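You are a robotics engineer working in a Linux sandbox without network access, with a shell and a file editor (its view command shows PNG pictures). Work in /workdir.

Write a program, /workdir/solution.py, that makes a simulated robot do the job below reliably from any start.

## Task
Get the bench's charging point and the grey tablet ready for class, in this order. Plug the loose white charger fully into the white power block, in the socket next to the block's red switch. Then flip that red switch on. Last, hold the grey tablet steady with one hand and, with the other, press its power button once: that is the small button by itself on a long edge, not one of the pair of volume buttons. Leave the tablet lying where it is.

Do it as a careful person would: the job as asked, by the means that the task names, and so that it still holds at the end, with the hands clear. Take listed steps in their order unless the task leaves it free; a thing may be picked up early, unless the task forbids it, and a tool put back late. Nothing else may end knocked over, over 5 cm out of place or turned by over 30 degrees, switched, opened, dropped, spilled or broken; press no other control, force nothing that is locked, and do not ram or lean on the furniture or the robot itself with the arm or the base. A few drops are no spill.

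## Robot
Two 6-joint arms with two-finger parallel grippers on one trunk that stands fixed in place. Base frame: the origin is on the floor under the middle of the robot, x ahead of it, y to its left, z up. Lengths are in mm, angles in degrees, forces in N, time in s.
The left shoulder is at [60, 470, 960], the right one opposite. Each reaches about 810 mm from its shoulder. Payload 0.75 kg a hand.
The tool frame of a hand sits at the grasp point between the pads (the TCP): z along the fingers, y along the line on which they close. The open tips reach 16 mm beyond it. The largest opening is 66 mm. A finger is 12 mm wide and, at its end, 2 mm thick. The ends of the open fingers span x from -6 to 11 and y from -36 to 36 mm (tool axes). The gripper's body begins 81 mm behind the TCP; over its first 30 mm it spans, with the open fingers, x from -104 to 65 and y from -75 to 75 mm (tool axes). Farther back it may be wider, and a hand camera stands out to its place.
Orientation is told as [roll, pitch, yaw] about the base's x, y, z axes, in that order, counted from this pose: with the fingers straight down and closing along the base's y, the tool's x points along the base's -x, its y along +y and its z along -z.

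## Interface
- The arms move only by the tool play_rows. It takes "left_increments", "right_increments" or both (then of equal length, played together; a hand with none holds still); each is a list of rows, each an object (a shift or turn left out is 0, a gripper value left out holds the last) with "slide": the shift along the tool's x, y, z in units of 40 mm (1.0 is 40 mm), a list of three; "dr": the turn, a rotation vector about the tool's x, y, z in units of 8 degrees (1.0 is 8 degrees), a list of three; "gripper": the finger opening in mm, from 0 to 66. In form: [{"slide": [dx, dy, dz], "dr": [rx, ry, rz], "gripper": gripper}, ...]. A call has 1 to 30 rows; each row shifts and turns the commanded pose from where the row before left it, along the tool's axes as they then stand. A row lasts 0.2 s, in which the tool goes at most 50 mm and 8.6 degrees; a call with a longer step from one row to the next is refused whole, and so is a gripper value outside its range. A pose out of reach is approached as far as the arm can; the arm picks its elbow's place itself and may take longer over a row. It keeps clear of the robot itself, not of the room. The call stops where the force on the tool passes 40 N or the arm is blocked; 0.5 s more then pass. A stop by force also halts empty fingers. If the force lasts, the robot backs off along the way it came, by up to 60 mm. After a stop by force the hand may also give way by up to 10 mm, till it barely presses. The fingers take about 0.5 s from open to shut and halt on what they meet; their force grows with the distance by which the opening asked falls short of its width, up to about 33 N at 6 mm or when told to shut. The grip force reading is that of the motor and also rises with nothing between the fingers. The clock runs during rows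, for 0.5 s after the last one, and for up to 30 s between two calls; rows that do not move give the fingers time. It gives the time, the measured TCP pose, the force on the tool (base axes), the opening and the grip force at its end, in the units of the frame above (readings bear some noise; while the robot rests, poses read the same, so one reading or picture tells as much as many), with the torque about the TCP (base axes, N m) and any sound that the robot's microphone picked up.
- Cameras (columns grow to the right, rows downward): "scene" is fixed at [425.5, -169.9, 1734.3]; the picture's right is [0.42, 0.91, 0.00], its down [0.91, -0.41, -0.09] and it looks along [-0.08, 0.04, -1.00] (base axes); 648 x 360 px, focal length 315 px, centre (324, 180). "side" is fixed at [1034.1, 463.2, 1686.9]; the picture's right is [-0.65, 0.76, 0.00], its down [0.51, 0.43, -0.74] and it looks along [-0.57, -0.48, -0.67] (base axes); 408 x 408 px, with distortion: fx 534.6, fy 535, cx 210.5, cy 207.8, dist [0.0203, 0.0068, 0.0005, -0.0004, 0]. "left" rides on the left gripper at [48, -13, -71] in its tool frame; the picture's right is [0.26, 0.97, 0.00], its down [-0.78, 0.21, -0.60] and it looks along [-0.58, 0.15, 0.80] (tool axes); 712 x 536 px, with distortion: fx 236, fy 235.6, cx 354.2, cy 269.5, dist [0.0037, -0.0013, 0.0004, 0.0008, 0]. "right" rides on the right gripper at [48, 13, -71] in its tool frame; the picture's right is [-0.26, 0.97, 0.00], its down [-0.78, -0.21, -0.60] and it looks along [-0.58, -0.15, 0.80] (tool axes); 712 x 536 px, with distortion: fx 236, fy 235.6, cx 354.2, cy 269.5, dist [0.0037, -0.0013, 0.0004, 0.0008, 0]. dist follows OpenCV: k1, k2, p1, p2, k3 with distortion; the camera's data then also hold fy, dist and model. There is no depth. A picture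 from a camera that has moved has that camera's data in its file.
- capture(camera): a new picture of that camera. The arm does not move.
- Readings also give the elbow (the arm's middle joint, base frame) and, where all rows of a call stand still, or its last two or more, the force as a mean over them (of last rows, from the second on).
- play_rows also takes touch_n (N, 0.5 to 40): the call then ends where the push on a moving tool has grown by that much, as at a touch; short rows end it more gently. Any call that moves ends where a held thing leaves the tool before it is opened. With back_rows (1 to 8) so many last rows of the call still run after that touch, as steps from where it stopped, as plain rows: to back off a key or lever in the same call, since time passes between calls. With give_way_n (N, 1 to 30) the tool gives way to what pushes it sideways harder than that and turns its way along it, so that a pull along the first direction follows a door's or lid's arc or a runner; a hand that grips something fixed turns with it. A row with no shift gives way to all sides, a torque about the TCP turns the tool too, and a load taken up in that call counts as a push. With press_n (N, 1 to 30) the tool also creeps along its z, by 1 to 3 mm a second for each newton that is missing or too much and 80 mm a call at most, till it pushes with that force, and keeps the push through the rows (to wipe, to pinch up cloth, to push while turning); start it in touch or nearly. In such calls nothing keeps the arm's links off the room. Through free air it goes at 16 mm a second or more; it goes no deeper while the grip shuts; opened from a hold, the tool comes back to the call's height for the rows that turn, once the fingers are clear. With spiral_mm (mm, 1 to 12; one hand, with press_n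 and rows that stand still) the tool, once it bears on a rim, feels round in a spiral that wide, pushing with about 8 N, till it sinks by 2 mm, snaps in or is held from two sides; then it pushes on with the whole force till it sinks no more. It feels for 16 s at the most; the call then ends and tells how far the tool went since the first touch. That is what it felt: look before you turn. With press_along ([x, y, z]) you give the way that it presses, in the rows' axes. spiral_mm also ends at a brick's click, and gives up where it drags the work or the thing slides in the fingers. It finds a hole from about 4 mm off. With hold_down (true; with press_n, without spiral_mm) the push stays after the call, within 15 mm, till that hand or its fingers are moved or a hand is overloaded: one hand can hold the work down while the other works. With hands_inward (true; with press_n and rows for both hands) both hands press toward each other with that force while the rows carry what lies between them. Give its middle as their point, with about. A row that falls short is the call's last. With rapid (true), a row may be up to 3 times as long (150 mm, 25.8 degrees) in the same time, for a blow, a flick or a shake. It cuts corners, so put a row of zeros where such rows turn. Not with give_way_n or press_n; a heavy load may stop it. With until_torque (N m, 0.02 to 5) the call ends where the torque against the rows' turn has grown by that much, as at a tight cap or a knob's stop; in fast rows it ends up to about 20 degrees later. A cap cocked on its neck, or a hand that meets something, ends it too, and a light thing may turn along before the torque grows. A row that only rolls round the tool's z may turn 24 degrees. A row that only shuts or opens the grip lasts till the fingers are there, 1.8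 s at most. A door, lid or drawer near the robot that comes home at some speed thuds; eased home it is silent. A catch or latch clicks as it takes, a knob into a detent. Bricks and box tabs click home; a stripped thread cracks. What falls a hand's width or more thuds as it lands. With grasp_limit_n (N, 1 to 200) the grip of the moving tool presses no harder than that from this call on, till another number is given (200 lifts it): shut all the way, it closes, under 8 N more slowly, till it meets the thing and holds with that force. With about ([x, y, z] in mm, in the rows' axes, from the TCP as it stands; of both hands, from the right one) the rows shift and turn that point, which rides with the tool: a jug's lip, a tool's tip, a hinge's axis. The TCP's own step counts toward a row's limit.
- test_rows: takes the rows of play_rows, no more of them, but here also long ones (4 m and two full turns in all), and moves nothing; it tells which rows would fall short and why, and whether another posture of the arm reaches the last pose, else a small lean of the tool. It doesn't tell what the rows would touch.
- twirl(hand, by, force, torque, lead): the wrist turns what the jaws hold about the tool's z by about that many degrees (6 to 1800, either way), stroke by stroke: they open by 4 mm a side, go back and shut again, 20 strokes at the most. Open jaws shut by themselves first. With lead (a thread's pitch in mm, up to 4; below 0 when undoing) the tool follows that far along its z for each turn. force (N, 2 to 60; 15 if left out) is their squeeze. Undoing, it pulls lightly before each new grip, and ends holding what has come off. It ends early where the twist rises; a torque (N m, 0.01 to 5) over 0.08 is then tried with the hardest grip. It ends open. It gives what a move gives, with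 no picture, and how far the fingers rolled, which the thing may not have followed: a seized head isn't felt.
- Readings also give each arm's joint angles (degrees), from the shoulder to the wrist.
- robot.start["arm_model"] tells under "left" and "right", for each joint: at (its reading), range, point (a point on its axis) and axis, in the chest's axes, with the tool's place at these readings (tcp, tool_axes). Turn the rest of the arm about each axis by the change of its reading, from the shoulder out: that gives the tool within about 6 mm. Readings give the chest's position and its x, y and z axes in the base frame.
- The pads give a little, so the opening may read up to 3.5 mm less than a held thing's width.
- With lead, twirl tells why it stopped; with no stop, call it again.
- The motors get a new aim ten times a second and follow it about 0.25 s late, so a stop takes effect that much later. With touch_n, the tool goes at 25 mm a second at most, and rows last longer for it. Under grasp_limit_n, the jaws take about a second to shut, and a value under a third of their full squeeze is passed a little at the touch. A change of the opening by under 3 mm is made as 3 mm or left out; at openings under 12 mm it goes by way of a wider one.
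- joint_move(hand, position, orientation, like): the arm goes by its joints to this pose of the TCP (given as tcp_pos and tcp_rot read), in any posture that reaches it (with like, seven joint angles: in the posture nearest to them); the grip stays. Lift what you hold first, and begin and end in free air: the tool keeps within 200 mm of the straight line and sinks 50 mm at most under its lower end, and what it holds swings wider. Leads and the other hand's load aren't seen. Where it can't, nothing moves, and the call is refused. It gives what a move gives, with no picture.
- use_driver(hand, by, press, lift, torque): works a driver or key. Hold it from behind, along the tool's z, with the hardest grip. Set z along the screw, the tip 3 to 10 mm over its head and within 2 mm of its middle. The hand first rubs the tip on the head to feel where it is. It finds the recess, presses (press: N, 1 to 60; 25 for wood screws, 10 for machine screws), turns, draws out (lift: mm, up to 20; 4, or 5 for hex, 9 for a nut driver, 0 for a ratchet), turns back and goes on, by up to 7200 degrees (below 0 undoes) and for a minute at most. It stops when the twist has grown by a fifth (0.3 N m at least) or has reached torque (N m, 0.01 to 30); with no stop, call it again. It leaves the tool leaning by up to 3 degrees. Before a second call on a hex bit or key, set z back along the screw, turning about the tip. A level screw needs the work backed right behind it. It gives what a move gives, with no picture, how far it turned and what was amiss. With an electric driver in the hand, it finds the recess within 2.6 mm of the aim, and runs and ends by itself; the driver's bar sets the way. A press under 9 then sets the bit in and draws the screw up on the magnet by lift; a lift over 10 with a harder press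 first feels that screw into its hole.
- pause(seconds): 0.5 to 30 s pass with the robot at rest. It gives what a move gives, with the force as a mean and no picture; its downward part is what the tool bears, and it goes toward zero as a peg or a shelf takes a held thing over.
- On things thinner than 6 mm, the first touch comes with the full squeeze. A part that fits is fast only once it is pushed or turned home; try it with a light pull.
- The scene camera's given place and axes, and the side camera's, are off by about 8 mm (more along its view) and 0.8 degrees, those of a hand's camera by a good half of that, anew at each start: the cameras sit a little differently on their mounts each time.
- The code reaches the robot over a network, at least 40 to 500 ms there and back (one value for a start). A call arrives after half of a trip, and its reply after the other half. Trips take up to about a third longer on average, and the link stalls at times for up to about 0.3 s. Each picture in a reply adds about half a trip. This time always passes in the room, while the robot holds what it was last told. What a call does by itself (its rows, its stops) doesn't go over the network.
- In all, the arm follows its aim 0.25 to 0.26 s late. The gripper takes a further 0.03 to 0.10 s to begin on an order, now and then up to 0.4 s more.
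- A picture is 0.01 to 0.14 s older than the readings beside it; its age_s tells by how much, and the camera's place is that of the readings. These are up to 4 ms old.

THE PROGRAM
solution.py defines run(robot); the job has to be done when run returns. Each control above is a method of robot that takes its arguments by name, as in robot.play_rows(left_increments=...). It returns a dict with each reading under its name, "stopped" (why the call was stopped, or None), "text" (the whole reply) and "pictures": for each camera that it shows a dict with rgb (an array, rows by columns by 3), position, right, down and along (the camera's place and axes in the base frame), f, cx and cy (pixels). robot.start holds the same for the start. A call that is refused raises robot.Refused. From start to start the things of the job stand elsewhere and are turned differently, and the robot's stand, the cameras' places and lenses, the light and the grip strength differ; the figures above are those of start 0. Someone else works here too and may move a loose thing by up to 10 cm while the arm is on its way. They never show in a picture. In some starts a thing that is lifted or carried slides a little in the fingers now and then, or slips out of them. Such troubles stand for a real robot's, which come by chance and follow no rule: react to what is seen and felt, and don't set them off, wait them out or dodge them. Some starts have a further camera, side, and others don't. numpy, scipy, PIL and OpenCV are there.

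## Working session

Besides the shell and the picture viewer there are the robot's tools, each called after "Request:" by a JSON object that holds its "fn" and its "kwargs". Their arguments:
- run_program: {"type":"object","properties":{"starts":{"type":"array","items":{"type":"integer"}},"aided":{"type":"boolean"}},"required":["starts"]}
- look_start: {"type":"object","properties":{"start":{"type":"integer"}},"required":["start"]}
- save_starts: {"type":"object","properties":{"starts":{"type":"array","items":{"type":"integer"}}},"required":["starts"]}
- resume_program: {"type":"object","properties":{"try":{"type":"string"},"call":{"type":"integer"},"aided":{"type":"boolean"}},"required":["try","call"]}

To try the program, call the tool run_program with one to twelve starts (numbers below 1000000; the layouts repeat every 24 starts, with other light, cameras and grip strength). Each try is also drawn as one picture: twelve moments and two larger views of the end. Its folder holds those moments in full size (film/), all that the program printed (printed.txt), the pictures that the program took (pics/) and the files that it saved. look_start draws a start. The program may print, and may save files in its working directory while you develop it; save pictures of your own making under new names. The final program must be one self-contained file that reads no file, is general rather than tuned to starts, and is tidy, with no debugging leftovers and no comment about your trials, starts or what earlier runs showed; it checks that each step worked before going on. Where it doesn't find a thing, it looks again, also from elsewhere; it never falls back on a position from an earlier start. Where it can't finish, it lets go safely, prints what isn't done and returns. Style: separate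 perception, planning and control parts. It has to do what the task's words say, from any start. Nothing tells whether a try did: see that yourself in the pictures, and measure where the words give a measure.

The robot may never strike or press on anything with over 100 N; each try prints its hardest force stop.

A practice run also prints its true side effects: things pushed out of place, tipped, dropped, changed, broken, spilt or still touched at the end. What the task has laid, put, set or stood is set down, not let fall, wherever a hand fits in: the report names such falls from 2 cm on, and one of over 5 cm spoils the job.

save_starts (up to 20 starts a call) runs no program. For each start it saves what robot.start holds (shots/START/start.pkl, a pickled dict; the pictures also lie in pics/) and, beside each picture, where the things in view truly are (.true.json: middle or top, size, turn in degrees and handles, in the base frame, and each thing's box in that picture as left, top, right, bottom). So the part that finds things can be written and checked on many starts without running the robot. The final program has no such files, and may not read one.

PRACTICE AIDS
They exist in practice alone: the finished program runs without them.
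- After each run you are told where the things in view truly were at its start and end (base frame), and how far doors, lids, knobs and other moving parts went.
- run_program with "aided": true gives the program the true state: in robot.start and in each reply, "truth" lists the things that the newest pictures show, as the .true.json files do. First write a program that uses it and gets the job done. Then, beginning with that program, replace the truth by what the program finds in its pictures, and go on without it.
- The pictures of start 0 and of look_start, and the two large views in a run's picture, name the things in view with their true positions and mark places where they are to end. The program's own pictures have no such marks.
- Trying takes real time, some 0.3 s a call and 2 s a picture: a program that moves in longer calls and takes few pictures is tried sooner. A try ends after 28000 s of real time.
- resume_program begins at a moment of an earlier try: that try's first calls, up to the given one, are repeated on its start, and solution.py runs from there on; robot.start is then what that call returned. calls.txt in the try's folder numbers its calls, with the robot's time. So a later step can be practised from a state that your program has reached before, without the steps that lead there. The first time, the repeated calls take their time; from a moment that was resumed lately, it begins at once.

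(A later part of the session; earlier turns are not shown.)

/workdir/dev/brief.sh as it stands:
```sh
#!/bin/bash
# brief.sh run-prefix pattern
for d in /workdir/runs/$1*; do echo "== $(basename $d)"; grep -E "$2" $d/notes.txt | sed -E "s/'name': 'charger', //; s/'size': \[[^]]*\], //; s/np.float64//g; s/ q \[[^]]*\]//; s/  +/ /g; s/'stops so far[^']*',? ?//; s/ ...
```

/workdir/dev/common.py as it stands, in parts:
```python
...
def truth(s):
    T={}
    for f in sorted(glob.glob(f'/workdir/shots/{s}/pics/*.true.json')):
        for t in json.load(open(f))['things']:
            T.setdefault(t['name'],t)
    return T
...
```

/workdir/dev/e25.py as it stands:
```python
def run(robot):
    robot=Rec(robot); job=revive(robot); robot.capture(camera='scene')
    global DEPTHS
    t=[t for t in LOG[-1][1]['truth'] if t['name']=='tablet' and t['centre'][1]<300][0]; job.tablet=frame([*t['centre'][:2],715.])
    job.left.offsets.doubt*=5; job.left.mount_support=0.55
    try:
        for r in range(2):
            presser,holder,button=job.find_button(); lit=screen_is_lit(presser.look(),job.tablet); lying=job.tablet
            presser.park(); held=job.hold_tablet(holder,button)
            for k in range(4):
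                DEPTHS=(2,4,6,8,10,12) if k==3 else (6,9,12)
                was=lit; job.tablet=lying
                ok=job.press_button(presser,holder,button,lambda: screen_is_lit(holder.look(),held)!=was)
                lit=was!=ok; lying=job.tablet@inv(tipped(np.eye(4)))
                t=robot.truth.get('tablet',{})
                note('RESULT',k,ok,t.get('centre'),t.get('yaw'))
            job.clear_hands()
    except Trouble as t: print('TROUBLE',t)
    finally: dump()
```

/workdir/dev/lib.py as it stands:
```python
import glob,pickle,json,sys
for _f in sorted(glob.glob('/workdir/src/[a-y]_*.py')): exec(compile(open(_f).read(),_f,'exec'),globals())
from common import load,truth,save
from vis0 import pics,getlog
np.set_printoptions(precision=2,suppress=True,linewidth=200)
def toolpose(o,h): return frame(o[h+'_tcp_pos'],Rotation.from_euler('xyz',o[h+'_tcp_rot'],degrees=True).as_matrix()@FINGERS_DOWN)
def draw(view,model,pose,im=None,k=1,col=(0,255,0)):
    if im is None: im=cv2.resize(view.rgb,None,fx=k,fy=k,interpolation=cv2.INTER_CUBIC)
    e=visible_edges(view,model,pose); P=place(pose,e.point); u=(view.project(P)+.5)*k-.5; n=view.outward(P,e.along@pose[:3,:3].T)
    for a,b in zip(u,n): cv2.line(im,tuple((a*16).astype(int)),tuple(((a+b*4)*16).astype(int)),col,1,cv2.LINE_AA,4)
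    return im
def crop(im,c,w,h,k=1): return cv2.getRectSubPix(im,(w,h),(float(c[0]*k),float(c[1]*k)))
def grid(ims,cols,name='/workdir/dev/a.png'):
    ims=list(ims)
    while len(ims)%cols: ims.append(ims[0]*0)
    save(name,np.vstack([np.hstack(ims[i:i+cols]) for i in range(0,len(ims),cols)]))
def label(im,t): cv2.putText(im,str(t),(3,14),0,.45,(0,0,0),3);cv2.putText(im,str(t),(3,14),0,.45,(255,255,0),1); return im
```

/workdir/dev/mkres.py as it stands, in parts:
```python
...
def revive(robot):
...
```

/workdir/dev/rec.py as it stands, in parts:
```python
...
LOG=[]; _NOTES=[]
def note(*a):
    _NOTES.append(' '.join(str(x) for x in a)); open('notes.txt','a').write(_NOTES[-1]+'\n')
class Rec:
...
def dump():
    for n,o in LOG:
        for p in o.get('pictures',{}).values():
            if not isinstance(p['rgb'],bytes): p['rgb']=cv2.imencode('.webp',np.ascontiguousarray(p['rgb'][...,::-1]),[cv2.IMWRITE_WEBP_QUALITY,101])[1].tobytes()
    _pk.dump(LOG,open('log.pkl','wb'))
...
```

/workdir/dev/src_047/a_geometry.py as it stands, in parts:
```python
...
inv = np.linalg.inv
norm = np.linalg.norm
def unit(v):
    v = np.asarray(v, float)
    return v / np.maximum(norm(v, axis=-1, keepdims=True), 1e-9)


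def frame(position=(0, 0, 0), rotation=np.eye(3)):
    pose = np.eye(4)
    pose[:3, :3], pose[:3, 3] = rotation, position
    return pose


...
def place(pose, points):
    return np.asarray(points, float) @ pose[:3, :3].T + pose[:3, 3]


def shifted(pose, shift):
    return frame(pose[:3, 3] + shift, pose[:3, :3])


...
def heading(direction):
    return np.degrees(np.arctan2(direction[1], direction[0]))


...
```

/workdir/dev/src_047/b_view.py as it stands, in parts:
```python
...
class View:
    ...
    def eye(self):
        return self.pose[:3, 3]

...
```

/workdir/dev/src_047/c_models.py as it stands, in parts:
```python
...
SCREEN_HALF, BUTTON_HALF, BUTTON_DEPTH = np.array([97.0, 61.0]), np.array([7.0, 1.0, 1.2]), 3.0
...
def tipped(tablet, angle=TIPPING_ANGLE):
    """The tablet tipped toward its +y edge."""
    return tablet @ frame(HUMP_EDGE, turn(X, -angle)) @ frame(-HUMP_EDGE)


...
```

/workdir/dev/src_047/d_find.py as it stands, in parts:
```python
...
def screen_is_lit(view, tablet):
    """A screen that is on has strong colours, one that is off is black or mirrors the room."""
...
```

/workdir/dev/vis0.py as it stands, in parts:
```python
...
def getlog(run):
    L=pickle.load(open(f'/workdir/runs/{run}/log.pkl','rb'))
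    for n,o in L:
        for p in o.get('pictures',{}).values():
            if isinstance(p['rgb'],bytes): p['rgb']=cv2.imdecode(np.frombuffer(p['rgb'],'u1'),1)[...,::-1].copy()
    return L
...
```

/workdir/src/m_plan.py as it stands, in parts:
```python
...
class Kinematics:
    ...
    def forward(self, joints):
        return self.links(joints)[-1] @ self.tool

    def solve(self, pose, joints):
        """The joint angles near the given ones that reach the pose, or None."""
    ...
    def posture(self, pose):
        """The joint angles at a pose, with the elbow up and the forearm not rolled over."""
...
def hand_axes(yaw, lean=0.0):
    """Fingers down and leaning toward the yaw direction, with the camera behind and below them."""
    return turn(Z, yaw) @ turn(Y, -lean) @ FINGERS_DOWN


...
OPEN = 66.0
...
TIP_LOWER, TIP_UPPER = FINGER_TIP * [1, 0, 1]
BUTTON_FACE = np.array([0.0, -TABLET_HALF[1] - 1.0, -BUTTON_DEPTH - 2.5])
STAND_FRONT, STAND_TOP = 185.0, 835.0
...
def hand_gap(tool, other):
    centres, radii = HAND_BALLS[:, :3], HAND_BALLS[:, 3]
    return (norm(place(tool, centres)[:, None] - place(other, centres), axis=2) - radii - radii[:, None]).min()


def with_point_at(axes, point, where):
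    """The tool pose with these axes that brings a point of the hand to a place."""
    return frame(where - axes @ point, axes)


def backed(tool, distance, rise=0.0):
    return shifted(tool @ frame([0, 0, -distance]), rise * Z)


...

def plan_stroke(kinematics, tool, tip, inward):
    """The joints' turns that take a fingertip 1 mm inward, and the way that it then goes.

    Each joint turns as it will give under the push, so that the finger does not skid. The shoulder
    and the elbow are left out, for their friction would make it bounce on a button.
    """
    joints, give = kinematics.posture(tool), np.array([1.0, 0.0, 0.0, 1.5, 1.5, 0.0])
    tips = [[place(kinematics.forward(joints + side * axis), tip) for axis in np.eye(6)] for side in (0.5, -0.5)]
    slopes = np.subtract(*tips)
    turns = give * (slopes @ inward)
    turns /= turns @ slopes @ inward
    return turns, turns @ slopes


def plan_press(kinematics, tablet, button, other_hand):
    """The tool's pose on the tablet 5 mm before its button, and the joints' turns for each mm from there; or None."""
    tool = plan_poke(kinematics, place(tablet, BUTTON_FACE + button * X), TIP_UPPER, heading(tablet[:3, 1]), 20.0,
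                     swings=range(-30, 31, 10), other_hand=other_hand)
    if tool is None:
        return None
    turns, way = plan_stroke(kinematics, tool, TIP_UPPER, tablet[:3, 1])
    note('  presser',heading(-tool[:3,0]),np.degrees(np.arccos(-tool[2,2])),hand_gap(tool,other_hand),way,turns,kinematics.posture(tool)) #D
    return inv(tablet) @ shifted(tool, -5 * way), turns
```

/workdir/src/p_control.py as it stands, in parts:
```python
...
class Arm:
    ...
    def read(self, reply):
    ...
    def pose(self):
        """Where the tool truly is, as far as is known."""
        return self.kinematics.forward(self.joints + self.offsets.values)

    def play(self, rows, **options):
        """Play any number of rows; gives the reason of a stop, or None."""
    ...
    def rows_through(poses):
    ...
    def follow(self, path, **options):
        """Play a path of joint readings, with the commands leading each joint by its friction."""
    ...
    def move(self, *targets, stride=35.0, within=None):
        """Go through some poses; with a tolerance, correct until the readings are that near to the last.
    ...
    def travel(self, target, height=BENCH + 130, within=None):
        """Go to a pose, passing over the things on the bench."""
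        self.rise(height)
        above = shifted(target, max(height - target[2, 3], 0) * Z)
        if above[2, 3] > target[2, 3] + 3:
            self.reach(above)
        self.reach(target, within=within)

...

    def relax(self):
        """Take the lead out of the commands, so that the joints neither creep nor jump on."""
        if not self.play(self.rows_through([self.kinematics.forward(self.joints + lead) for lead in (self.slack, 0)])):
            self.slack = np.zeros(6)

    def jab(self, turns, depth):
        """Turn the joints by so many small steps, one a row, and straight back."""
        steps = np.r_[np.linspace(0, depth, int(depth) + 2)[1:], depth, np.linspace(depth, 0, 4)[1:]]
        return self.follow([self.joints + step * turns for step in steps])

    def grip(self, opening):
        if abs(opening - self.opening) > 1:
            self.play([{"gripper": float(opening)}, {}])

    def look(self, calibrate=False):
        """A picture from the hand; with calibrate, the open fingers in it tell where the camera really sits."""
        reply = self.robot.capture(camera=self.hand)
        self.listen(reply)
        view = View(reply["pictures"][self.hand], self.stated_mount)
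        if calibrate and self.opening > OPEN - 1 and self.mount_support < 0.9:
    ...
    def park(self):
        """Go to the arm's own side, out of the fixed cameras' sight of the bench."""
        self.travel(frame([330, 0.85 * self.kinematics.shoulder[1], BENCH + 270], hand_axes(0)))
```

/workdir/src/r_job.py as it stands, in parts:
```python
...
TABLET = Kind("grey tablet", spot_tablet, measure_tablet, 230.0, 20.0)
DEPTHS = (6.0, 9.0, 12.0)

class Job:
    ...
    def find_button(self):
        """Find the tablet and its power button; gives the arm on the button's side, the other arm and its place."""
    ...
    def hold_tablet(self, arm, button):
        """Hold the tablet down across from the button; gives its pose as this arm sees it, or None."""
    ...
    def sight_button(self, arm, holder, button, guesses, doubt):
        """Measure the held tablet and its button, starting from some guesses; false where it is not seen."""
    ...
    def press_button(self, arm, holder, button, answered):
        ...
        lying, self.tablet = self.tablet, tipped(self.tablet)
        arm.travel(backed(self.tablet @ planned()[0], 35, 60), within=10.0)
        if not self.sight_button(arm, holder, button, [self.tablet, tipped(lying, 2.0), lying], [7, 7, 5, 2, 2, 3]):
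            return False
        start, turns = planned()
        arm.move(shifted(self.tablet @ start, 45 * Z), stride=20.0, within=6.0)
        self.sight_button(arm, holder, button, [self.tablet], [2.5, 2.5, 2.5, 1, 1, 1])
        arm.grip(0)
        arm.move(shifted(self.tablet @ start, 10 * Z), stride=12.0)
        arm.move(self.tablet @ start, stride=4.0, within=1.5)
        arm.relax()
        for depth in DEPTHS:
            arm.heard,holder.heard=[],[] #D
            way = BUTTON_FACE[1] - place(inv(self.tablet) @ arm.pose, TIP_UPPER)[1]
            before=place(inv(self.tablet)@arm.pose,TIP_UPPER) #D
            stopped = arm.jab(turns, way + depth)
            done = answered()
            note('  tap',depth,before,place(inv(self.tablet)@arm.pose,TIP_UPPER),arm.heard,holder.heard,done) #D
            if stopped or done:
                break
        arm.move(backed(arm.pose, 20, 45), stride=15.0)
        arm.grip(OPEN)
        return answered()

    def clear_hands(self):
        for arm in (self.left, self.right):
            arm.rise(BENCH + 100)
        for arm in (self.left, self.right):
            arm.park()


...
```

Request:
{"fn": "resume_program", "kwargs": {"try": "047_start107", "call": 94, "aided": true}}

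```text
start 107: the program ran to its end; ended at 523 s after 197 calls; force stops 1, the hardest at 40 N; side effects: none; picture: runs/050_start107/film.png
truly, at the start (base frame, mm): charger middle [352.0, 5.0, 736.0], turned -53.0 degrees; desk socket middle [627.0, -185.0, 746.0], turned -90.0 degrees; power block switch middle [547.0, -180.0, 748.0], turned to -12.0 degrees (shut -12.0, open 12.0); tablet middle [340.0, 170.0, 710.0], turned 90.0 degrees; grey tablet volume down button middle [306.0, 102.0, 712.0], slid to -0.0 (shut 0.0, open 0.0); grey tablet volume up button middle [284.0, 102.0, 712.0], slid to -0.0 (shut 0.0, open 0.0); charging plug middle [465.0, 151.0, 708.0], turned 0.0 degrees; charging lead middle [490.0, 25.0, 711.0]
truly, at the end (base frame, mm): charger middle [627.0, -185.0, 770.0], turned -90.0 degrees; desk socket middle [627.0, -185.0, 746.0], turned -90.0 degrees; power block switch middle [547.0, -180.0, 748.0], turned to 12.0 degrees (shut -12.0, open 12.0); tablet middle [348.0, 175.0, 710.0], turned 92.0 degrees; charging plug middle [465.0, 151.0, 708.0], turned 0.0 degrees; tablet middle [510.0, 665.0, 710.0], turned 176.0 degrees
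truly, parts that move: power block switch turns from -12 (shut) to 12 (open) degrees: -12 at the start, -12 to 12 on the way, 12 at the end; grey tablet volume down button slides from 0 (shut) to 0 (open) mm: -0 at the start, -0 to -0 on the way, -0 at the end; grey tablet volume up button slides from 0 (shut) to 0 (open) mm: -0 at the start, -0 to -0 on the way, -0 at the end; spray bottle trigger turns from 0 (shut) to 20 (open) degrees: -0 at the start, -0 to -0 on the way, -0 at the end; grey tablet power button slides from 0 (shut) to 0 (open) mm: -0 at the start, -0 to 0.1 on the way, -0 at the end
```

```bash
cd /workdir/dev; python3 mkres.py 047_start109 106 e25.py
```

```text
(no output)
```

Request:
{"fn": "resume_program", "kwargs": {"try": "047_start109", "call": 106, "aided": true}}

```text
start 109: the program ran to its end; ended at 429 s after 188 calls; force stops 0; side effects: none; picture: runs/051_start109/film.png
truly, at the start (base frame, mm): charger middle [331.0, -30.0, 736.0], turned 69.0 degrees; desk socket middle [577.0, -235.0, 746.0], turned -90.0 degrees; power block switch middle [497.0, -230.0, 748.0], turned to -12.0 degrees (shut -12.0, open 12.0); tablet middle [290.0, 120.0, 710.0], turned 90.0 degrees; grey tablet power button middle [368.0, 52.0, 712.0], slid to -0.0 (shut 0.0, open 0.0); charging plug middle [415.0, 101.0, 708.0], turned 0.0 degrees; charging lead middle [465.0, -73.0, 710.0]; spray bottle trigger middle [730.0, 63.0, 930.0], turned to -0.0 degrees (shut 0.0, open 20.0); spray bottle middle [730.0, 100.0, 840.0], turned 90.0 degrees
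truly, at the end (base frame, mm): charger middle [577.0, -235.0, 771.0], turned -90.0 degrees; desk socket middle [577.0, -235.0, 746.0], turned -90.0 degrees; power block switch middle [497.0, -230.0, 748.0], turned to 11.9 degrees (shut -12.0, open 12.0); tablet middle [296.0, 121.0, 710.0], turned 88.0 degrees; tablet middle [460.0, 615.0, 710.0], turned 176.0 degrees; charging plug middle [415.0, 101.0, 708.0], turned 0.0 degrees; highlighter middle [671.0, 315.0, 713.0], turned 95.0 degrees; pen middle [680.0, 375.0, 710.0], turned -4.0 degrees
truly, parts that move: power block switch turns from -12 (shut) to 12 (open) degrees: -12 at the start, -12 to 11.9 on the way, 11.9 at the end; grey tablet power button slides from 0 (shut) to 0 (open) mm: -0 at the start, -0 to -0 on the way, -0 at the end; spray bottle trigger turns from 0 (shut) to 20 (open) degrees: -0 at the start, -0 to -0 on the way, -0 at the end; grey tablet volume down button slides from 0 (shut) to 0 (open) mm: -0 at the start, -0 to -0 on the way, -0 at the end; grey tablet volume up button slides from 0 (shut) to 0 (open) mm: -0 at the start, -0 to -0 on the way, -0 at the end
```

```bash
cd /workdir; for r in 050 051; do dev/brief.sh $r 'presser|hold\[|tap|RESULT|TROUBLE' 150 | awk '!/presser/ || !s++'; done
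```

```text
== 050_start107
19 hold[ 6.55 0.95 -2.01] t 200.2 [374.17 224.65 731.07] F [-2.2 1. 21.9] w 36.6 2.2 []
 presser 99.89959671732862 35.39323851270131 37.83786496430457 [-1.24 1.01 0.13] [ 0.14 -0. -0. 0.03 -0.06 -0. ] [ 55.56 61.83 59.5 15.05 24.53 -51.04
 tap 6 [ 85.02 -75.94 -7.48] [ 84.5 -77.55 -9.93] [] [] False
 tap 9 [ 84.5 -77.55 -9.93] [ 84.26 -77.79 -9.05] [] [] False
 tap 12 [ 84.26 -77.79 -9.05] [ 83.32 -80.37 -11.23] [] [] False
RESULT 0 False [342.0, 172.0, 713.0] 88.0
 tap 6 [ 83.54 -76.94 -10.58] [ 85.62 -76.51 -9.28] [] [] False
 tap 9 [ 85.62 -76.51 -9.28] [ 86.07 -76.24 -8.27] [] [] False
 tap 12 [ 86.07 -76.24 -8.27] [ 85.41 -75.85 -6.59] ['click'] [] True
RESULT 1 True [344.0, 173.0, 713.0] 89.0
 tap 6 [ 84.55 -75.18 -7.97] [ 84.65 -75.92 -8.59] [] [] False
 tap 9 [ 84.65 -75.92 -8.59] [ 86.24 -76.03 -7.18] ['click'] [] True
RESULT 2 True [345.0, 173.0, 713.0] 90.0
 tap 2 [ 84.85 -73.96 -5.47] [ 85.96 -74.93 -5.77] ['click'] [] True
RESULT 3 True [345.0, 173.0, 713.0] 90.0
120 hold[ 2.52 0.87 -2.06] t 386.4 [374.45 228.24 731.24] F [-1.6 -1. 21.9] w 36.6 1.6 []
 tap 6 [ 84.06 -73.91 -7.52] [ 82.93 -73.74 -7.57] [] [] True
RESULT 0 True [346.0, 174.0, 713.0] 90.0
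 tap 6 [ 85.24 -73.53 -6.5 ] [ 85.8 -73.04 -5.54] ['click'] [] True
RESULT 1 True [347.0, 174.0, 713.0] 91.0
 tap 6 [ 81.55 -77.21 -9.82] [ 79.99 -76.87 -10.73] [] [] False
 tap 9 [ 79.99 -76.87 -10.73] [ 80.52 -78.38 -11.25] [] [] False
 tap 12 [ 80.52 -78.38 -11.25] [ 82.53 -79.78 -11.37] [] [] False
RESULT 2 False [348.0, 175.0, 713.0] 91.0
 tap 2 [ 82.77 -75.09 -6.05] [ 83.77 -74.63 -4.09] ['click'] [] True
RESULT 3 True [348.0, 175.0, 713.0] 91.0
== 051_start109
16 hold[ 2.34 -1.7 -0.87] t 179.1 [331.88 183.91 732.74] F [-3.8 2.9 21.7] w 36.7 1.7 
 presser 89.52332909367176 23.999999999999975 30.179854079862338 [-1.11 1.02 0.13] [ 0.14 -0. -0. 0.06 -0.08 -0. ] [ 54.85 55.51 68.31 21.94 38.18 -49
 tap 6 [ 84.57 -74.24 -5.85] [ 86.11 -73.14 -4.29] ['click'] [] True
RESULT 0 True [290.0, 120.0, 713.0] 87.0
 tap 6 [ 82.55 -75.14 -8.93] [ 82.27 -75.47 -8.82] [] [] False
 tap 9 [ 82.27 -75.47 -8.82] [ 83.78 -77.29 -9.11] [] [] False
 tap 12 [ 83.78 -77.29 -9.11] [ 85.06 -80.55 -9.96] ['click'] [] True
RESULT 1 True [291.0, 121.0, 713.0] 87.0
 tap 6 [ 83.51 -75.28 -7.31] [ 82.24 -75.39 -8.23] ['click'] [] True
RESULT 2 True [292.0, 121.0, 713.0] 88.0
 tap 2 [ 83.71 -74.97 -6.48] [ 83.47 -75.22 -6.2 ] ['click'] [] True
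RESULT 3 True [293.0, 121.0, 713.0] 88.0
106 hold[ 2.86 -1.57 -1.21] t 314.4 [336.91 184.32 732.61] F [-2.7 1.3 21.1] w 36.7 1.9 
 tap 6 [ 85.86 -74.53 -6.6 ] [ 84.34 -74.35 -7.22] [] [] False
 tap 9 [ 84.34 -74.35 -7.22] [ 83.94 -76.9 -10.17] ['click'] [] True
RESULT 0 True [293.0, 121.0, 713.0] 86.0
 tap 6 [ 83.3 -72.78 -5.64] [ 83.71 -74.85 -6.09] ['click'] [] True
RESULT 1 True [294.0, 121.0, 713.0] 86.0
 tap 6 [ 83.52 -74.51 -7.77] [ 83.41 -74.83 -7.81] [] [] False
 tap 9 [ 83.41 -74.83 -7.81] [ 82.23 -77.65 -9.33] [] [] False
 tap 12 [ 82.23 -77.65 -9.33] [ 82.78 -79.62 -9.9 ] [] [] False
RESULT 2 False [295.0, 122.0, 713.0] 87.0
 tap 2 [ 81.36 -74.95 -6.95] [ 80.42 -76.18 -7.3 ] ['click'] [] True
RESULT 3 True [296.0, 121.0, 713.0] 87.0
```

```bash
cd /workdir; python3 - <<'E'
p='src/m_plan.py'; s=open(p).read()
s=s.replace("-BUTTON_DEPTH - 2.5])","-BUTTON_DEPTH - 1.4])").replace("5 mm before its button","7 mm before its button").replace("shifted(tool, -5 * way)","shifted(tool, -7 * way)")
open(p,'w').write(s)
p='src/p_control.py'; s=open(p).read()
i=s.index('    def relax'); j=s.index('    def jab')
s=s[:i]+'''    def relax(self):
        """Take the lead out of the commands, so that the joints neither creep nor jump on."""
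        if not self.play(self.rows_through([self.kinematics.forward(self.joints + lead) for lead in (self.slack, 0)])):
            self.slack = np.zeros(6)

    def settle(self, target):
        """Come to rest at just the height of a pose: always from above, as the shoulder sticks in small moves."""
        aim = target
        for _ in range(6):
            self.move(shifted(aim, 9 * Z), stride=12.0)
            self.move(aim, stride=3.0)
            self.relax()
            miss = self.pose[:3, 3] - target[:3, 3]
            note('  settle',miss) #D
            if abs(miss[2]) < 1.0 and norm(miss) < 3.0:
                break
            aim = shifted(aim, -0.4 * miss)

'''+s[j:]
open(p,'w').write(s)
p='src/r_job.py'; s=open(p).read()
i=s.index('        arm.move(shifted(self.tablet @ start, 10 * Z), stride=12.0)'); j=s.index('        arm.move(backed(arm.pose, 20, 45), stride=15.0)')
s=s[:i]+'''        for depth, height in DEPTHS:
            arm.settle(shifted(self.tablet @ start, height * Z))
            arm.heard,holder.heard=[],[] #D
            before=place(inv(self.tablet)@arm.pose,TIP_UPPER) #D
            way = BUTTON_FACE[1] - place(inv(self.tablet) @ arm.pose, TIP_UPPER)[1]
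            if answered() or arm.jab(turns, way + depth) or answered():
                note('  tap yes',depth,before,place(inv(self.tablet)@arm.pose,TIP_UPPER),arm.heard,holder.heard) #D
                break
            note('  tap no',depth,before,place(inv(self.tablet)@arm.pose,TIP_UPPER),arm.heard,holder.heard) #D
'''+s[j:]
s=s.replace("DEPTHS = (6.0, 9.0, 12.0)","DEPTHS = ((5.0, 0.0), (7.0, 1.3), (9.0, -1.3))")
open(p,'w').write(s)
p='dev/e25.py'; s=open(p).read()
s=s.replace("DEPTHS=(2,4,6,8,10,12) if k==3 else (6,9,12)","DEPTHS=[((5,0),(7,1.3),(9,-1.3)),((5,1.5),(7,0)),((5,0),(7,1.3),(9,-1.3)),((5,-1.5),(7,0))][k]")
open(p,'w').write(s)
E
cd dev; python3 mkres.py 047_start107 94 e25.py
```

```text
(no output)
```

Request:
{"fn": "resume_program", "kwargs": {"try": "047_start107", "call": 94, "aided": true}}

```text
start 107: the program ran to its end; ended at 756 s after 382 calls; force stops 0; side effects: none; picture: runs/052_start107/film.png
truly, at the start (base frame, mm): charger middle [352.0, 5.0, 736.0], turned -53.0 degrees; desk socket middle [627.0, -185.0, 746.0], turned -90.0 degrees; power block switch middle [547.0, -180.0, 748.0], turned to -12.0 degrees (shut -12.0, open 12.0); tablet middle [340.0, 170.0, 710.0], turned 90.0 degrees; grey tablet volume down button middle [306.0, 102.0, 712.0], slid to -0.0 (shut 0.0, open 0.0); grey tablet volume up button middle [284.0, 102.0, 712.0], slid to -0.0 (shut 0.0, open 0.0); charging plug middle [465.0, 151.0, 708.0], turned 0.0 degrees; charging lead middle [490.0, 25.0, 711.0]
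truly, at the end (base frame, mm): charger middle [627.0, -185.0, 770.0], turned -90.0 degrees; desk socket middle [627.0, -185.0, 746.0], turned -90.0 degrees; power block switch middle [547.0, -180.0, 748.0], turned to 12.0 degrees (shut -12.0, open 12.0); tablet middle [352.0, 176.0, 710.0], turned 91.0 degrees; charging plug middle [465.0, 151.0, 708.0], turned 0.0 degrees; tablet middle [510.0, 665.0, 710.0], turned 176.0 degrees
truly, parts that move: power block switch turns from -12 (shut) to 12 (open) degrees: -12 at the start, -12 to 12 on the way, 12 at the end; grey tablet volume down button slides from 0 (shut) to 0 (open) mm: -0 at the start, -0 to -0 on the way, -0 at the end; grey tablet volume up button slides from 0 (shut) to 0 (open) mm: -0 at the start, -0 to -0 on the way, -0 at the end; spray bottle trigger turns from 0 (shut) to 20 (open) degrees: -0 at the start, -0 to -0 on the way, -0 at the end; grey tablet power button slides from 0 (shut) to 0 (open) mm: -0 at the start, -0 to -0 on the way, -0 at the end
```

```bash
cd /workdir/dev; python3 mkres.py 047_start109 106 e25.py
```

```text
(no output)
```

Request:
{"fn": "resume_program", "kwargs": {"try": "047_start109", "call": 106, "aided": true}}

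```text
start 109: the program ran to its end; ended at 451 s after 223 calls; force stops 0; side effects: none; picture: runs/053_start109/film.png
truly, at the start (base frame, mm): charger middle [331.0, -30.0, 736.0], turned 69.0 degrees; desk socket middle [577.0, -235.0, 746.0], turned -90.0 degrees; power block switch middle [497.0, -230.0, 748.0], turned to -12.0 degrees (shut -12.0, open 12.0); tablet middle [290.0, 120.0, 710.0], turned 90.0 degrees; grey tablet power button middle [368.0, 52.0, 712.0], slid to -0.0 (shut 0.0, open 0.0); charging plug middle [415.0, 101.0, 708.0], turned 0.0 degrees; charging lead middle [465.0, -73.0, 710.0]; spray bottle trigger middle [730.0, 63.0, 930.0], turned to -0.0 degrees (shut 0.0, open 20.0); spray bottle middle [730.0, 100.0, 840.0], turned 90.0 degrees
truly, at the end (base frame, mm): charger middle [577.0, -235.0, 771.0], turned -90.0 degrees; desk socket middle [577.0, -235.0, 746.0], turned -90.0 degrees; power block switch middle [497.0, -230.0, 748.0], turned to 11.9 degrees (shut -12.0, open 12.0); tablet middle [293.0, 120.0, 710.0], turned 89.0 degrees; tablet middle [460.0, 615.0, 710.0], turned 176.0 degrees; charging plug middle [415.0, 101.0, 708.0], turned 0.0 degrees; highlighter middle [671.0, 315.0, 713.0], turned 95.0 degrees; pen middle [680.0, 375.0, 710.0], turned -4.0 degrees
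truly, parts that move: power block switch turns from -12 (shut) to 12 (open) degrees: -12 at the start, -12 to 11.9 on the way, 11.9 at the end; grey tablet power button slides from 0 (shut) to 0 (open) mm: -0 at the start, -0 to -0 on the way, -0 at the end; spray bottle trigger turns from 0 (shut) to 20 (open) degrees: -0 at the start, -0 to -0 on the way, -0 at the end; grey tablet volume down button slides from 0 (shut) to 0 (open) mm: -0 at the start, -0 to -0 on the way, -0 at the end; grey tablet volume up button slides from 0 (shut) to 0 (open) mm: -0 at the start, -0 to -0 on the way, -0 at the end
```

```bash
cd /workdir; for r in 052 053; do dev/brief.sh $r 'settle|tap|RESULT|TROUBLE' 150 ; done
```

```text
== 052_start107
 settle [ 0.36 2.15 -2.07]
 settle [ 0.34 -1.17 1.13]
 settle [-0.52 1.43 4.23]
 settle [ 0.63 -0.97 3.21]
 settle [-2.03 -0.88 -3.85]
 settle [ 2.16 -1.06 3.53]
 tap no 5 [ 89.41 -78.18 -2.72] [ 89.56 -78.67 -2.58] [] []
 settle [1.06 2.42 3.51]
 settle [0.46 1.94 2.82]
 settle [-0.35 -1.57 -0.57]
 tap yes 7 [ 86.8 -78.64 -5.63] [ 86.98 -79.5 -5.92] ['click'] []
RESULT 0 True [342.0, 171.0, 713.0] 88.0
 settle [0.62 1.69 1.72]
 settle [ 1.28 -1.43 1.77]
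 settle [-0.54 0.68 2.65]
 settle [1.02 1.5 3.32]
 settle [-1.65 -3.23 -4.53]
 settle [0.41 0.95 1.86]
 tap no 5 [ 87.49 -76.33 -2.85] [ 89.43 -74.69 -0.69] [] []
 settle [-1.62 -2.87 -1.13]
 settle [2.01 4.17 8.13]
 settle [ 1.18 0.41 -1.48]
 settle [-0.52 -2.13 -1.92]
 settle [1.66 1.39 1.85]
 settle [-0.03 1.47 1.95]
 tap no 7 [ 87.04 -75.65 -4.17] [ 87.11 -75.1 -3.79] ['click'] []
RESULT 1 False [343.0, 172.0, 713.0] 88.0
 settle [0.87 2.74 0.76]
 tap yes 5 [ 87.86 -74.17 -5.24] [ 88.3 -73.76 -4.69] ['click'] []
RESULT 2 True [344.0, 172.0, 713.0] 88.0
 settle [3.11 2.31 3.92]
 settle [-0.04 0.45 2.33]
 settle [-0.67 -1.92 1.26]
 settle [0.09 1.43 1.14]
 settle [ 0.14 0.35 -0.57]
 tap yes 5 [ 87.65 -76.39 -8.01] [ 87.74 -76.71 -8.42] ['click'] []
RESULT 3 True [344.0, 172.0, 713.0] 88.0
 settle [1.67 1.74 0.41]
 tap no 5 [ 89.34 -75.05 -5.58] [ 87.53 -77.09 -8.86] [] []
 settle [ 0.37 -0.15 1.05]
 settle [-1.08 0.09 2.04]
 settle [2.23 2. 4.01]
 settle [-0.51 1.61 2.22]
 settle [ 0.42 -0.48 0.44]
 tap no 7 [ 88.3 -77.53 -4.49] [ 88.13 -77.21 -4.26] [] []
 settle [1.52 1.4 5.02]
 settle [-0.65 1.38 1.74]
 settle [ 0.49 -0.99 -0.96]
 tap no 9 [ 88.34 -77.78 -8.56] [ 79.96 -73.11 -8.6 ] [] []
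RESULT 0 False [348.0, 175.0, 713.0] 88.0
 settle [-0.1 1.2 1.71]
 settle [1.47 0.06 3.13]
 settle [-0.42 0.02 2.41]
 settle [ 0.96 0.17 -0.67]
 tap no 5 [ 88.53 -76.83 -5.21] [ 86.87 -78.08 -7.17] [] []
 settle [0.72 0.48 2.92]
 settle [0.06 0.27 2.83]
 settle [ 1.02 -1.23 -0.57]
 tap no 7 [ 88.55 -78.15 -6.74] [ 82.43 -74.95 -7.67] [] []
RESULT 1 False [349.0, 175.0, 713.0] 88.0
 settle [1.97 2.29 2.1 ]
 settle [0.25 1.42 5. ]
 settle [-2.75 -4.27 -2.34]
 settle [2.94 2.65 0.71]
 settle [0.1 0.48 1.72]
 settle [-2.22 -0.78 -0.28]
 tap no 5 [ 85.21 -77.72 -6.45] [ 83.14 -79.03 -9.12] [] []
 settle [3.13 1.36 4.71]
 settle [0.23 1.24 2.42]
 settle [2.39 0.72 5.1 ]
 settle [-3.59 1.03 -1.18]
 settle [-0.97 -1.39 -3.47]
 settle [2.42 2.94 5.77]
 tap no 7 [ 89.88 -74.21 1.38] [ 91.06 -73.65 2.86] [] []
 settle [-0.09 1.47 2.92]
 settle [1.58 0.78 3.21]
 settle [0.64 0.32 2.41]
 settle [-0.32 -0.42 -0.57]
 tap no 9 [ 87.29 -77.3 -8.03] [ 85.76 -76.69 -9.16] [] []
RESULT 2 False [351.0, 175.0, 713.0] 89.0
 settle [2.46 3.2 3.64]
 settle [-2.99 -2. -0.81]
 settle [2.05 0.99 3.53]
 settle [-0.45 0.79 0.47]
 tap no 5 [ 86.87 -76.11 -6.85] [ 86.15 -76.58 -6.94] [] []
 settle [0.92 0.31 1.95]
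 settle [-0.21 2.87 1.85]
 settle [ 1.79 -1.14 3.85]
 settle [-0.76 1.21 -2.24]
 settle [-1.02 0.86 2.15]
 settle [1.94 0.41 2.85]
 tap no 7 [ 89.29 -76.72 -2.9 ] [ 90.36 -75.7 0.13] [] []
RESULT 3 False [352.0, 175.0, 713.0] 89.0
== 053_start109
 settle [3.03 2.37 0.82]
 settle [-0.95 1.08 2.62]
 settle [-1.26 -1.6 1.42]
 settle [0.65 1.49 2.14]
 settle [ 0.38 -1.7 -1.5 ]
 settle [-2.77 0.01 -1.57]
 tap yes 5 [ 83.7 -77.06 -7.63] [ 84.15 -78.88 -7.92] ['click'] []
RESULT 0 True [290.0, 119.0, 713.0] 87.0
 settle [ 2.16 1.01 -0.74]
 tap yes 5 [ 88.31 -75.9 -5.1 ] [ 87.33 -76.12 -7.1 ] ['click'] []
RESULT 1 True [291.0, 119.0, 713.0] 87.0
 settle [1.17 1.87 0.68]
 tap yes 5 [ 87.74 -75.12 -5.21] [ 86.28 -75.08 -5.36] ['click'] []
RESULT 2 True [291.0, 120.0, 713.0] 88.0
 settle [-1.37 -0.75 -2.43]
 settle [1.59 2.01 4.29]
 settle [-1.08 -3.55 -1.23]
 settle [2.27 3.49 3.98]
 settle [-1.45 -0.64 -0.72]
 tap yes 5 [ 85.09 -77.42 -8.28] [ 84.08 -78.04 -9.63] ['click'] []
RESULT 3 True [292.0, 119.0, 713.0] 88.0
 settle [-0.38 1.35 0.28]
 tap yes 5 [ 86.12 -75.64 -5.66] [ 85.8 -78.19 -7.86] ['click'] []
RESULT 0 True [292.0, 120.0, 713.0] 87.0
 settle [1.79 2.86 1.58]
 settle [-0.27 -0.21 0.27]
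 tap no 5 [ 85.84 -77.33 -4.23] [ 85.93 -77.09 -3.72] [] []
 settle [1.43 1.47 3.37]
 settle [-0.76 -0.92 0.24]
 tap yes 7 [ 85.46 -77.98 -5.86] [ 84.58 -78.92 -6.79] ['click'] []
RESULT 1 True [292.0, 120.0, 713.0] 87.0
 settle [ 0.17 -1.73 -4.33]
 settle [0.89 2.84 2.68]
 settle [0.56 0.88 4.12]
 settle [-1.33 2.12 1.35]
 settle [ 0.28 -1.3 0.01]
 tap yes 5 [ 86.86 -78.23 -6.08] [ 85.86 -79.35 -6.74] ['click'] []
RESULT 2 True [293.0, 120.0, 713.0] 87.0
 settle [0.88 0.36 0.88]
 tap yes 5 [ 87.5 -76.54 -6.71] [ 86.17 -78.85 -8.67] ['click'] []
RESULT 3 True [293.0, 120.0, 713.0] 87.0
```

```bash
cd /workdir; python3 - <<'E'
p='src/m_plan.py'; s=open(p).read()
i=s.index('def plan_stroke')
s=s[:i]+'''def plan_jab(kinematics, joints, tip, spot, inward, depth):
    """Joint angles, one set a row, that take a fingertip gently to a spot, briskly deeper, and back.

    Each joint turns as it will give under the push, so that the finger does not skid. The shoulder
    and the elbow are left out, for their friction would make it bounce on a button.
    """
    tips = [[place(kinematics.forward(joints + side * axis), tip) for axis in np.eye(6)] for side in (0.5, -0.5)]
    slopes, inward = np.subtract(*tips)[:, :2], unit(inward[:2])
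    give = np.array([1.0, 0.0, 0.0, 1.5, 1.5, 0.0])[:, None] * slopes
    way = (spot - place(kinematics.forward(joints), tip))[:2]
    touch = joints + give @ np.linalg.solve(slopes.T @ give, way)
    push = give @ inward / (inward @ slopes.T @ give @ inward)
    approach = np.linspace(joints, touch, int(norm(way) / 1.3) + 2)[1:]
    deeper = [touch + step * push for step in (*np.arange(1.2, depth, 2.2), depth, depth)]
    return [*approach, *deeper, *np.linspace(deeper[-1], joints, 4)[1:]]
'''
open(p,'w').write(s)
E
cat > dev/e26.py <<'E'
def run(robot):
    robot=Rec(robot); job=revive(robot); robot.capture(camera='scene')
    t=[t for t in LOG[-1][1]['truth'] if t['name']=='tablet' and t['centre'][1]<300][0]; job.tablet=frame([*t['centre'][:2],715.])
    job.left.offsets.doubt*=5; job.left.mount_support=0.55
    try:
        for swing,lean in SCAN:
            arm,holder,button=job.find_button(); lit=screen_is_lit(arm.look(),job.tablet); lying=job.tablet
            arm.park(); held=job.hold_tablet(holder,button); job.tablet=tipped(lying)
            spot=lambda z,y=0: place(job.tablet,[button,-70.5-y,z])
            pose=lambda z: with_point_at(hand_axes(heading(job.tablet[:3,1])+swing,lean),TIP_UPPER,spot(z,6)+3*job.tablet[:3,0])
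            note('SCAN',swing,lean,arm.kinematics.posture(pose(-8)),hand_gap(pose(-8),holder.pose))
            for r in range(3):
                arm.travel(backed(pose(-6),35,60),within=10.); arm.grip(OPEN)
                job.sight_button(arm,holder,button,[job.tablet],[7,7,5,2,2,3])
                arm.move(pose(40),stride=20.,within=6.); job.sight_button(arm,holder,button,[job.tablet],[2.5,2.5,2.5,1,1,1]); arm.grip(0)
                for z in HEIGHTS:
                    arm.move(pose(z+12),stride=12.); arm.move(pose(z),stride=4.); arm.relax()
                    arm.heard,holder.heard=[],[]; before=place(inv(job.tablet)@arm.pose,TIP_UPPER)
                    off=arm.offsets.values
                    arm.follow([q-off for q in plan_jab(arm.kinematics,arm.joints+off,TIP_UPPER,spot(z),job.tablet[:3,1],DEPTH)])
                    now=screen_is_lit(holder.look(),held)
                    note('TAP',before.round(1),round(place(inv(job.tablet)@arm.pose,TIP_UPPER)[2],1),now!=lit,len(arm.heard+holder.heard)); lit=now
                arm.move(backed(arm.pose,20,45),stride=15.)
            t=robot.truth.get('tablet',{}); note('RESULT',t.get('centre'),t.get('yaw'))
            job.clear_hands()
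    except Trouble as t: print('TROUBLE',t)
    finally: dump()
SCAN=[(-35,22),(-35,29),(-35,36)]; HEIGHTS=(-5,-7,-9,-11); DEPTH=5.5
E
cd dev; python3 mkres.py 047_start109 106 e26.py
```

```text
(no output)
```

Request:
{"fn": "resume_program", "kwargs": {"try": "047_start109", "call": 106, "aided": true}}

```text
start 109: the program ran to its end; ended at 625 s after 329 calls; force stops 0; side effects: none; picture: runs/054_start109/film.png
truly, at the start (base frame, mm): charger middle [331.0, -30.0, 736.0], turned 69.0 degrees; desk socket middle [577.0, -235.0, 746.0], turned -90.0 degrees; power block switch middle [497.0, -230.0, 748.0], turned to -12.0 degrees (shut -12.0, open 12.0); tablet middle [290.0, 120.0, 710.0], turned 90.0 degrees; grey tablet power button middle [368.0, 52.0, 712.0], slid to -0.0 (shut 0.0, open 0.0); charging plug middle [415.0, 101.0, 708.0], turned 0.0 degrees; charging lead middle [465.0, -73.0, 710.0]; spray bottle trigger middle [730.0, 63.0, 930.0], turned to -0.0 degrees (shut 0.0, open 20.0); spray bottle middle [730.0, 100.0, 840.0], turned 90.0 degrees
truly, at the end (base frame, mm): charger middle [577.0, -235.0, 771.0], turned -90.0 degrees; desk socket middle [577.0, -235.0, 746.0], turned -90.0 degrees; power block switch middle [497.0, -230.0, 748.0], turned to 11.9 degrees (shut -12.0, open 12.0); tablet middle [299.0, 122.0, 710.0], turned 88.0 degrees; tablet middle [460.0, 615.0, 710.0], turned 176.0 degrees; charging plug middle [415.0, 101.0, 708.0], turned 0.0 degrees; highlighter middle [671.0, 315.0, 713.0], turned 95.0 degrees; pen middle [680.0, 375.0, 710.0], turned -4.0 degrees
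truly, parts that move: power block switch turns from -12 (shut) to 12 (open) degrees: -12 at the start, -12 to 11.9 on the way, 11.9 at the end; grey tablet power button slides from 0 (shut) to 0 (open) mm: -0 at the start, -0 to -0 on the way, -0 at the end; spray bottle trigger turns from 0 (shut) to 20 (open) degrees: -0 at the start, -0 to -0 on the way, -0 at the end; grey tablet volume down button slides from 0 (shut) to 0 (open) mm: -0 at the start, -0 to -0 on the way, -0 at the end; grey tablet volume up button slides from 0 (shut) to 0 (open) mm: -0 at the start, -0 to -0 on the way, -0 at the end
```

```bash
cd /workdir; for r in 054; do dev/brief.sh $r 'SCAN|TAP|RESULT|TROUBLE' 150 ; done
```

```text
== 054_start109
SCAN -35 22 [59.89 53.46 72.53 -3.74 32.19 8.05] 45.14494321323919
TAP [ 82.3 -74.4 -5.4] -5.1 True 2
TAP [ 81.7 -77. -7.5] -8.2 False 0
TAP [ 82.8 -75.5 -7.5] -8.7 False 0
TAP [ 80.2 -78.4 -10.3] -9.9 False 0
TAP [ 82.1 -76.9 -6. ] -6.5 False 0
TAP [ 81.1 -75.3 -5.4] -4.6 True 0
TAP [ 82.4 -74.7 -7.7] -8.4 True 0
TAP [ 81.1 -76. -9.6] -10.2 True 1
TAP [ 81.2 -77.7 -7.1] -8.3 False 0
TAP [ 82.5 -75.7 -4.8] -5.9 True 1
TAP [ 84.2 -78.3 -6.4] -7.5 False 0
TAP [ 81.5 -75.3 -7.8] -8.8 False 0
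RESULT [292.0, 120.0, 713.0] 88.0
SCAN -35 29 [60.19 50.59 81.3 -9.66 19.57 14.89] 55.52701992201506
TAP [ 82.5 -75.6 -6.2] -5.3 True 1
TAP [ 80.6 -75.4 -6.2] -5.9 True 1
TAP [ 84.2 -73.9 -4.6] -4.9 False 0
TAP [ 82.2 -75.1 -9.2] -9.4 False 0
TAP [ 82.9 -76.4 -5.3] -5.8 True 1
TAP [ 81.7 -74.2 -3.2] -3.7 True 1
TAP [ 83.3 -75.2 -7.4] -7.8 False 0
TAP [ 82.6 -75.9 -8.6] -8.7 False 0
TAP [ 81.1 -77.4 -5.6] -5.5 True 1
TAP [ 82.8 -76.7 -5.4] -5.9 True 1
TAP [ 82.5 -75.2 -7.1] -8.3 False 0
TAP [ 81.9 -76.3 -9.2] -9.2 False 0
RESULT [295.0, 120.0, 713.0] 87.0
SCAN -35 36 [ 60.47 49.64 87.24 -29.49 8.45 34.91] 64.9755884201806
TAP [ 81.5 -74.7 -4. ] -3.3 True 1
TAP [ 81.3 -75.2 -4. ] -3.4 True 1
TAP [ 82.4 -77.3 -7.4] -7.2 False 0
TAP [ 82.3 -75.5 -8.6] -9.7 False 0
TAP [ 82.4 -74.1 -3.4] -3.4 True 1
TAP [ 81. -77. -7.4] -8.6 True 0
TAP [ 82.3 -74.3 -6.6] -6.8 False 0
TAP [ 81.5 -76.2 -8.7] -9.0 False 0
TAP [ 81.4 -77.1 -6.8] -7.3 True 1
TAP [ 81.5 -73.3 -4. ] -5.5 True 1
TAP [ 81.4 -76.5 -7. ] -7.7 False 0
TAP [ 81.9 -75.4 -9.4] -10.2 False 0
RESULT [299.0, 122.0, 713.0] 87.0
```

```bash
cd /workdir; dev/brief.sh 052 'button|hold|near|presser|RESULT' 170 | awk '!/presser/ || ++s%2==0' | cut -c1-170; cd dev; python3 - <<'E'
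from show import *
L=getlog('054_start109'); n=0
for name,o in L[1:]:
    if name!='tag':
        n+=1
        if o.get('heard') and n<60: print(n,name,o['clock'],o['heard'],[l for l in o['text'].split('\n') if 'heard' in l])
E
```

```text
== 052_start107
 button (0.85, 179, array([-0.18, 2.24, 0.7 , 0.05, -0.3 , -0.04])) 78.5
 holdfit 1.0 169 [ 0.66 1.2 -1.14 0.6 -0.19 0.14] [ 0. -0.01 0.07 1.24 1.57 0.87] -89.99999999999999 27.999999999999968
19 hold[ 6.33 0.66 -2.01] t 200.0 [375.2 224.2 731.1] F [-6.4 3.4 19.9] w 36.6 2.2 []
 near 0.91 153 [-0.37 -1.99 -2.07 -0.23 0.05 -2.85] [ 0.17 -4.62] [0.17 0.57 0.34 0.37 0.21 0.19] [415.0, 99.0, 720.0]
 presser 95.65970983689148 31.924710876962585 31.30242113996077 [-1.18 1.07 0.18] [ 0.13 -0. -0. 0.03 -0.09 -0. ] [ 57.07 61.44 58.74 3.17 28. -36.69]
 near 0.73 132 [-0.03 0.49 1.23 -0.12 -0.03 -0.47] [ 0.23 -4.74] [0.47 1.16 0.76 0.32 0.25 0.33] [415.0, 99.0, 720.0]
RESULT 0 True [342.0, 171.0, 713.0] 88.0
 near 0.92 156 [ 1.98 0.58 1.52 -0.01 -0.21 0.43] [ 0.41 -4.75] [0.19 0.5 0.33 0.35 0.26 0.22] [417.0, 100.0, 720.0]
 presser 95.62483761058179 31.924710876962585 30.10790811346 [-1.18 1.08 0.17] [ 0.13 -0. -0. 0.03 -0.08 -0. ] [ 56.98 61.49 57.93 3.16 28.75 -36.72]
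 near 0.78 130 [-1.06 -0.05 -2.27 0.18 0.81 0.78] [-0.46 -4.58] [0.37 1.24 0.72 0.3 0.2 0.23] [417.0, 100.0, 720.0]
RESULT 1 False [343.0, 172.0, 713.0] 88.0
 near 0.88 159 [ 3.28 0.43 1.44 -0.67 -1.05 -0.68] [ 0.65 -5.25] [0.19 0.49 0.3 0.32 0.24 0.23] [419.0, 101.0, 720.0]
 presser 95.72161817460399 31.924710876962585 29.982911987157223 [-1.18 1.08 0.17] [ 0.13 -0. -0. 0.03 -0.08 -0. ] [ 56.77 61.86 57.14 3.45 29.19 -37.21]
 near 0.77 136 [-1.3 -0.12 -0.7 0.53 0.91 0.92] [-0.34 -4.72] [0.37 1.31 0.74 0.32 0.21 0.24] [419.0, 101.0, 720.0]
RESULT 2 True [344.0, 172.0, 713.0] 88.0
 near 0.92 157 [ 1.62 1.66 0.79 0.36 -0.47 -0.44] [ 0.17 -4.36] [0.18 0.5 0.3 0.38 0.25 0.22] [419.0, 102.0, 720.0]
 presser 97.63496253871631 35.39323851270131 38.00970019824503 [-1.24 1.06 0.16] [ 0.14 -0. -0. 0.03 -0.07 -0. ] [ 55.81 61.36 60.24 11.85 23.77 -46.09]
 near 0.7 138 [-0.76 -1. -0.37 -0.26 -0.05 -0.13] [ 0.23 -4.63] [0.5 1.28 0.73 0.31 0.23 0.34] [419.0, 102.0, 720.0]
RESULT 3 True [344.0, 172.0, 713.0] 88.0
 button (0.84, 181, array([-1.15, 2.77, 0.96, 0.18, -0.76, -0.09])) 78.5
 holdfit 0.92 164 [ 1.48 -0.53 -0.22 -0.06 0.16 -0.34] [ 0. -0.07 -0.11 1.16 2.37 0.33] -90.00000000000001 27.999999999999996
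181 hold[ 3.04 -0.26 -2.59] t 453.5 [375.81 225.49 731.29] F [-2.5 0.5 21.7] w 37.0 2.3 []
 near 0.88 160 [ 2.73 4.77 -4.49 0.46 -0.29 -3.38] [ 0.53 -3.92] [0.21 0.68 0.44 0.32 0.26 0.26] [419.0, 101.0, 720.0]
 presser 95.86010145139409 35.39323851270131 35.3952243596615 [-1.25 1.1 0.19] [ 0.14 -0. -0. 0.03 -0.08 -0. ] [ 56.4 62.22 59.34 8.55 23.44 -41.13]
 near 0.84 124 [-1.54 -0.13 1.12 -0.05 0.97 0.78] [-0.48 -3.97] [0.38 1.37 0.76 0.3 0.21 0.27] [419.0, 101.0, 720.0]
RESULT 0 False [348.0, 175.0, 713.0] 88.0
 near 0.86 160 [ 5.37 2. -1.5 0.22 -1.02 0.48] [ 0.5 -3.75] [0.23 0.69 0.46 0.33 0.3 0.29] [424.0, 105.0, 720.0]
 presser 97.11719153201699 35.39323851270131 33.73353679336786 [-1.24 1.07 0.17] [ 0.14 -0. -0. 0.03 -0.07 -0. ] [ 55.82 63.7 56.38 10.49 25.18 -44.3 ]
 near 0.84 130 [-1.96 0.7 1.07 0.09 0.93 0.76] [-0.48 -3.65] [0.34 1.36 0.75 0.32 0.19 0.25] [424.0, 105.0, 720.0]
RESULT 1 False [349.0, 175.0, 713.0] 88.0
 near 0.85 156 [ 2.92 -1.07 -0.54 -0.38 -1.06 -0.9 ] [ 0.65 -4.03] [0.23 0.72 0.45 0.32 0.28 0.28] [425.0, 105.0, 720.0]
 presser 96.97813700358657 35.39323851270131 34.16654189423838 [-1.24 1.08 0.17] [ 0.14 -0. -0. 0.03 -0.07 -0. ] [ 55.76 63.55 56.46 10.37 25.23 -44.12]
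 near 0.85 136 [-1.36 -0.03 1.22 0.13 0.78 0.96] [-0.2 -3.9] [0.36 1.31 0.73 0.31 0.21 0.27] [426.0, 105.0, 720.0]
RESULT 2 False [351.0, 175.0, 713.0] 89.0
 near 0.88 151 [ 0.95 -3.49 2.7 -0.54 0. 0.77] [-0.26 -4.44] [0.24 0.71 0.46 0.38 0.3 0.27] [428.0, 106.0, 720.0]
 presser 98.71095026340286 35.39323851270131 36.30145366527664 [-1.23 1.04 0.14] [ 0.13 -0. -0. 0.03 -0.06 -0. ] [ 55.17 63.27 56.31 13.14 26.06 -48.47]
 near 0.77 136 [-1.24 -0.73 -0.71 -0.03 0.48 0.48] [-0.78 -4.47] [0.34 1.16 0.65 0.28 0.17 0.21] [428.0, 106.0, 720.0]
RESULT 3 False [352.0, 175.0, 713.0] 89.0
27 play_rows 193.9 click, click ['heard: click, click']
```

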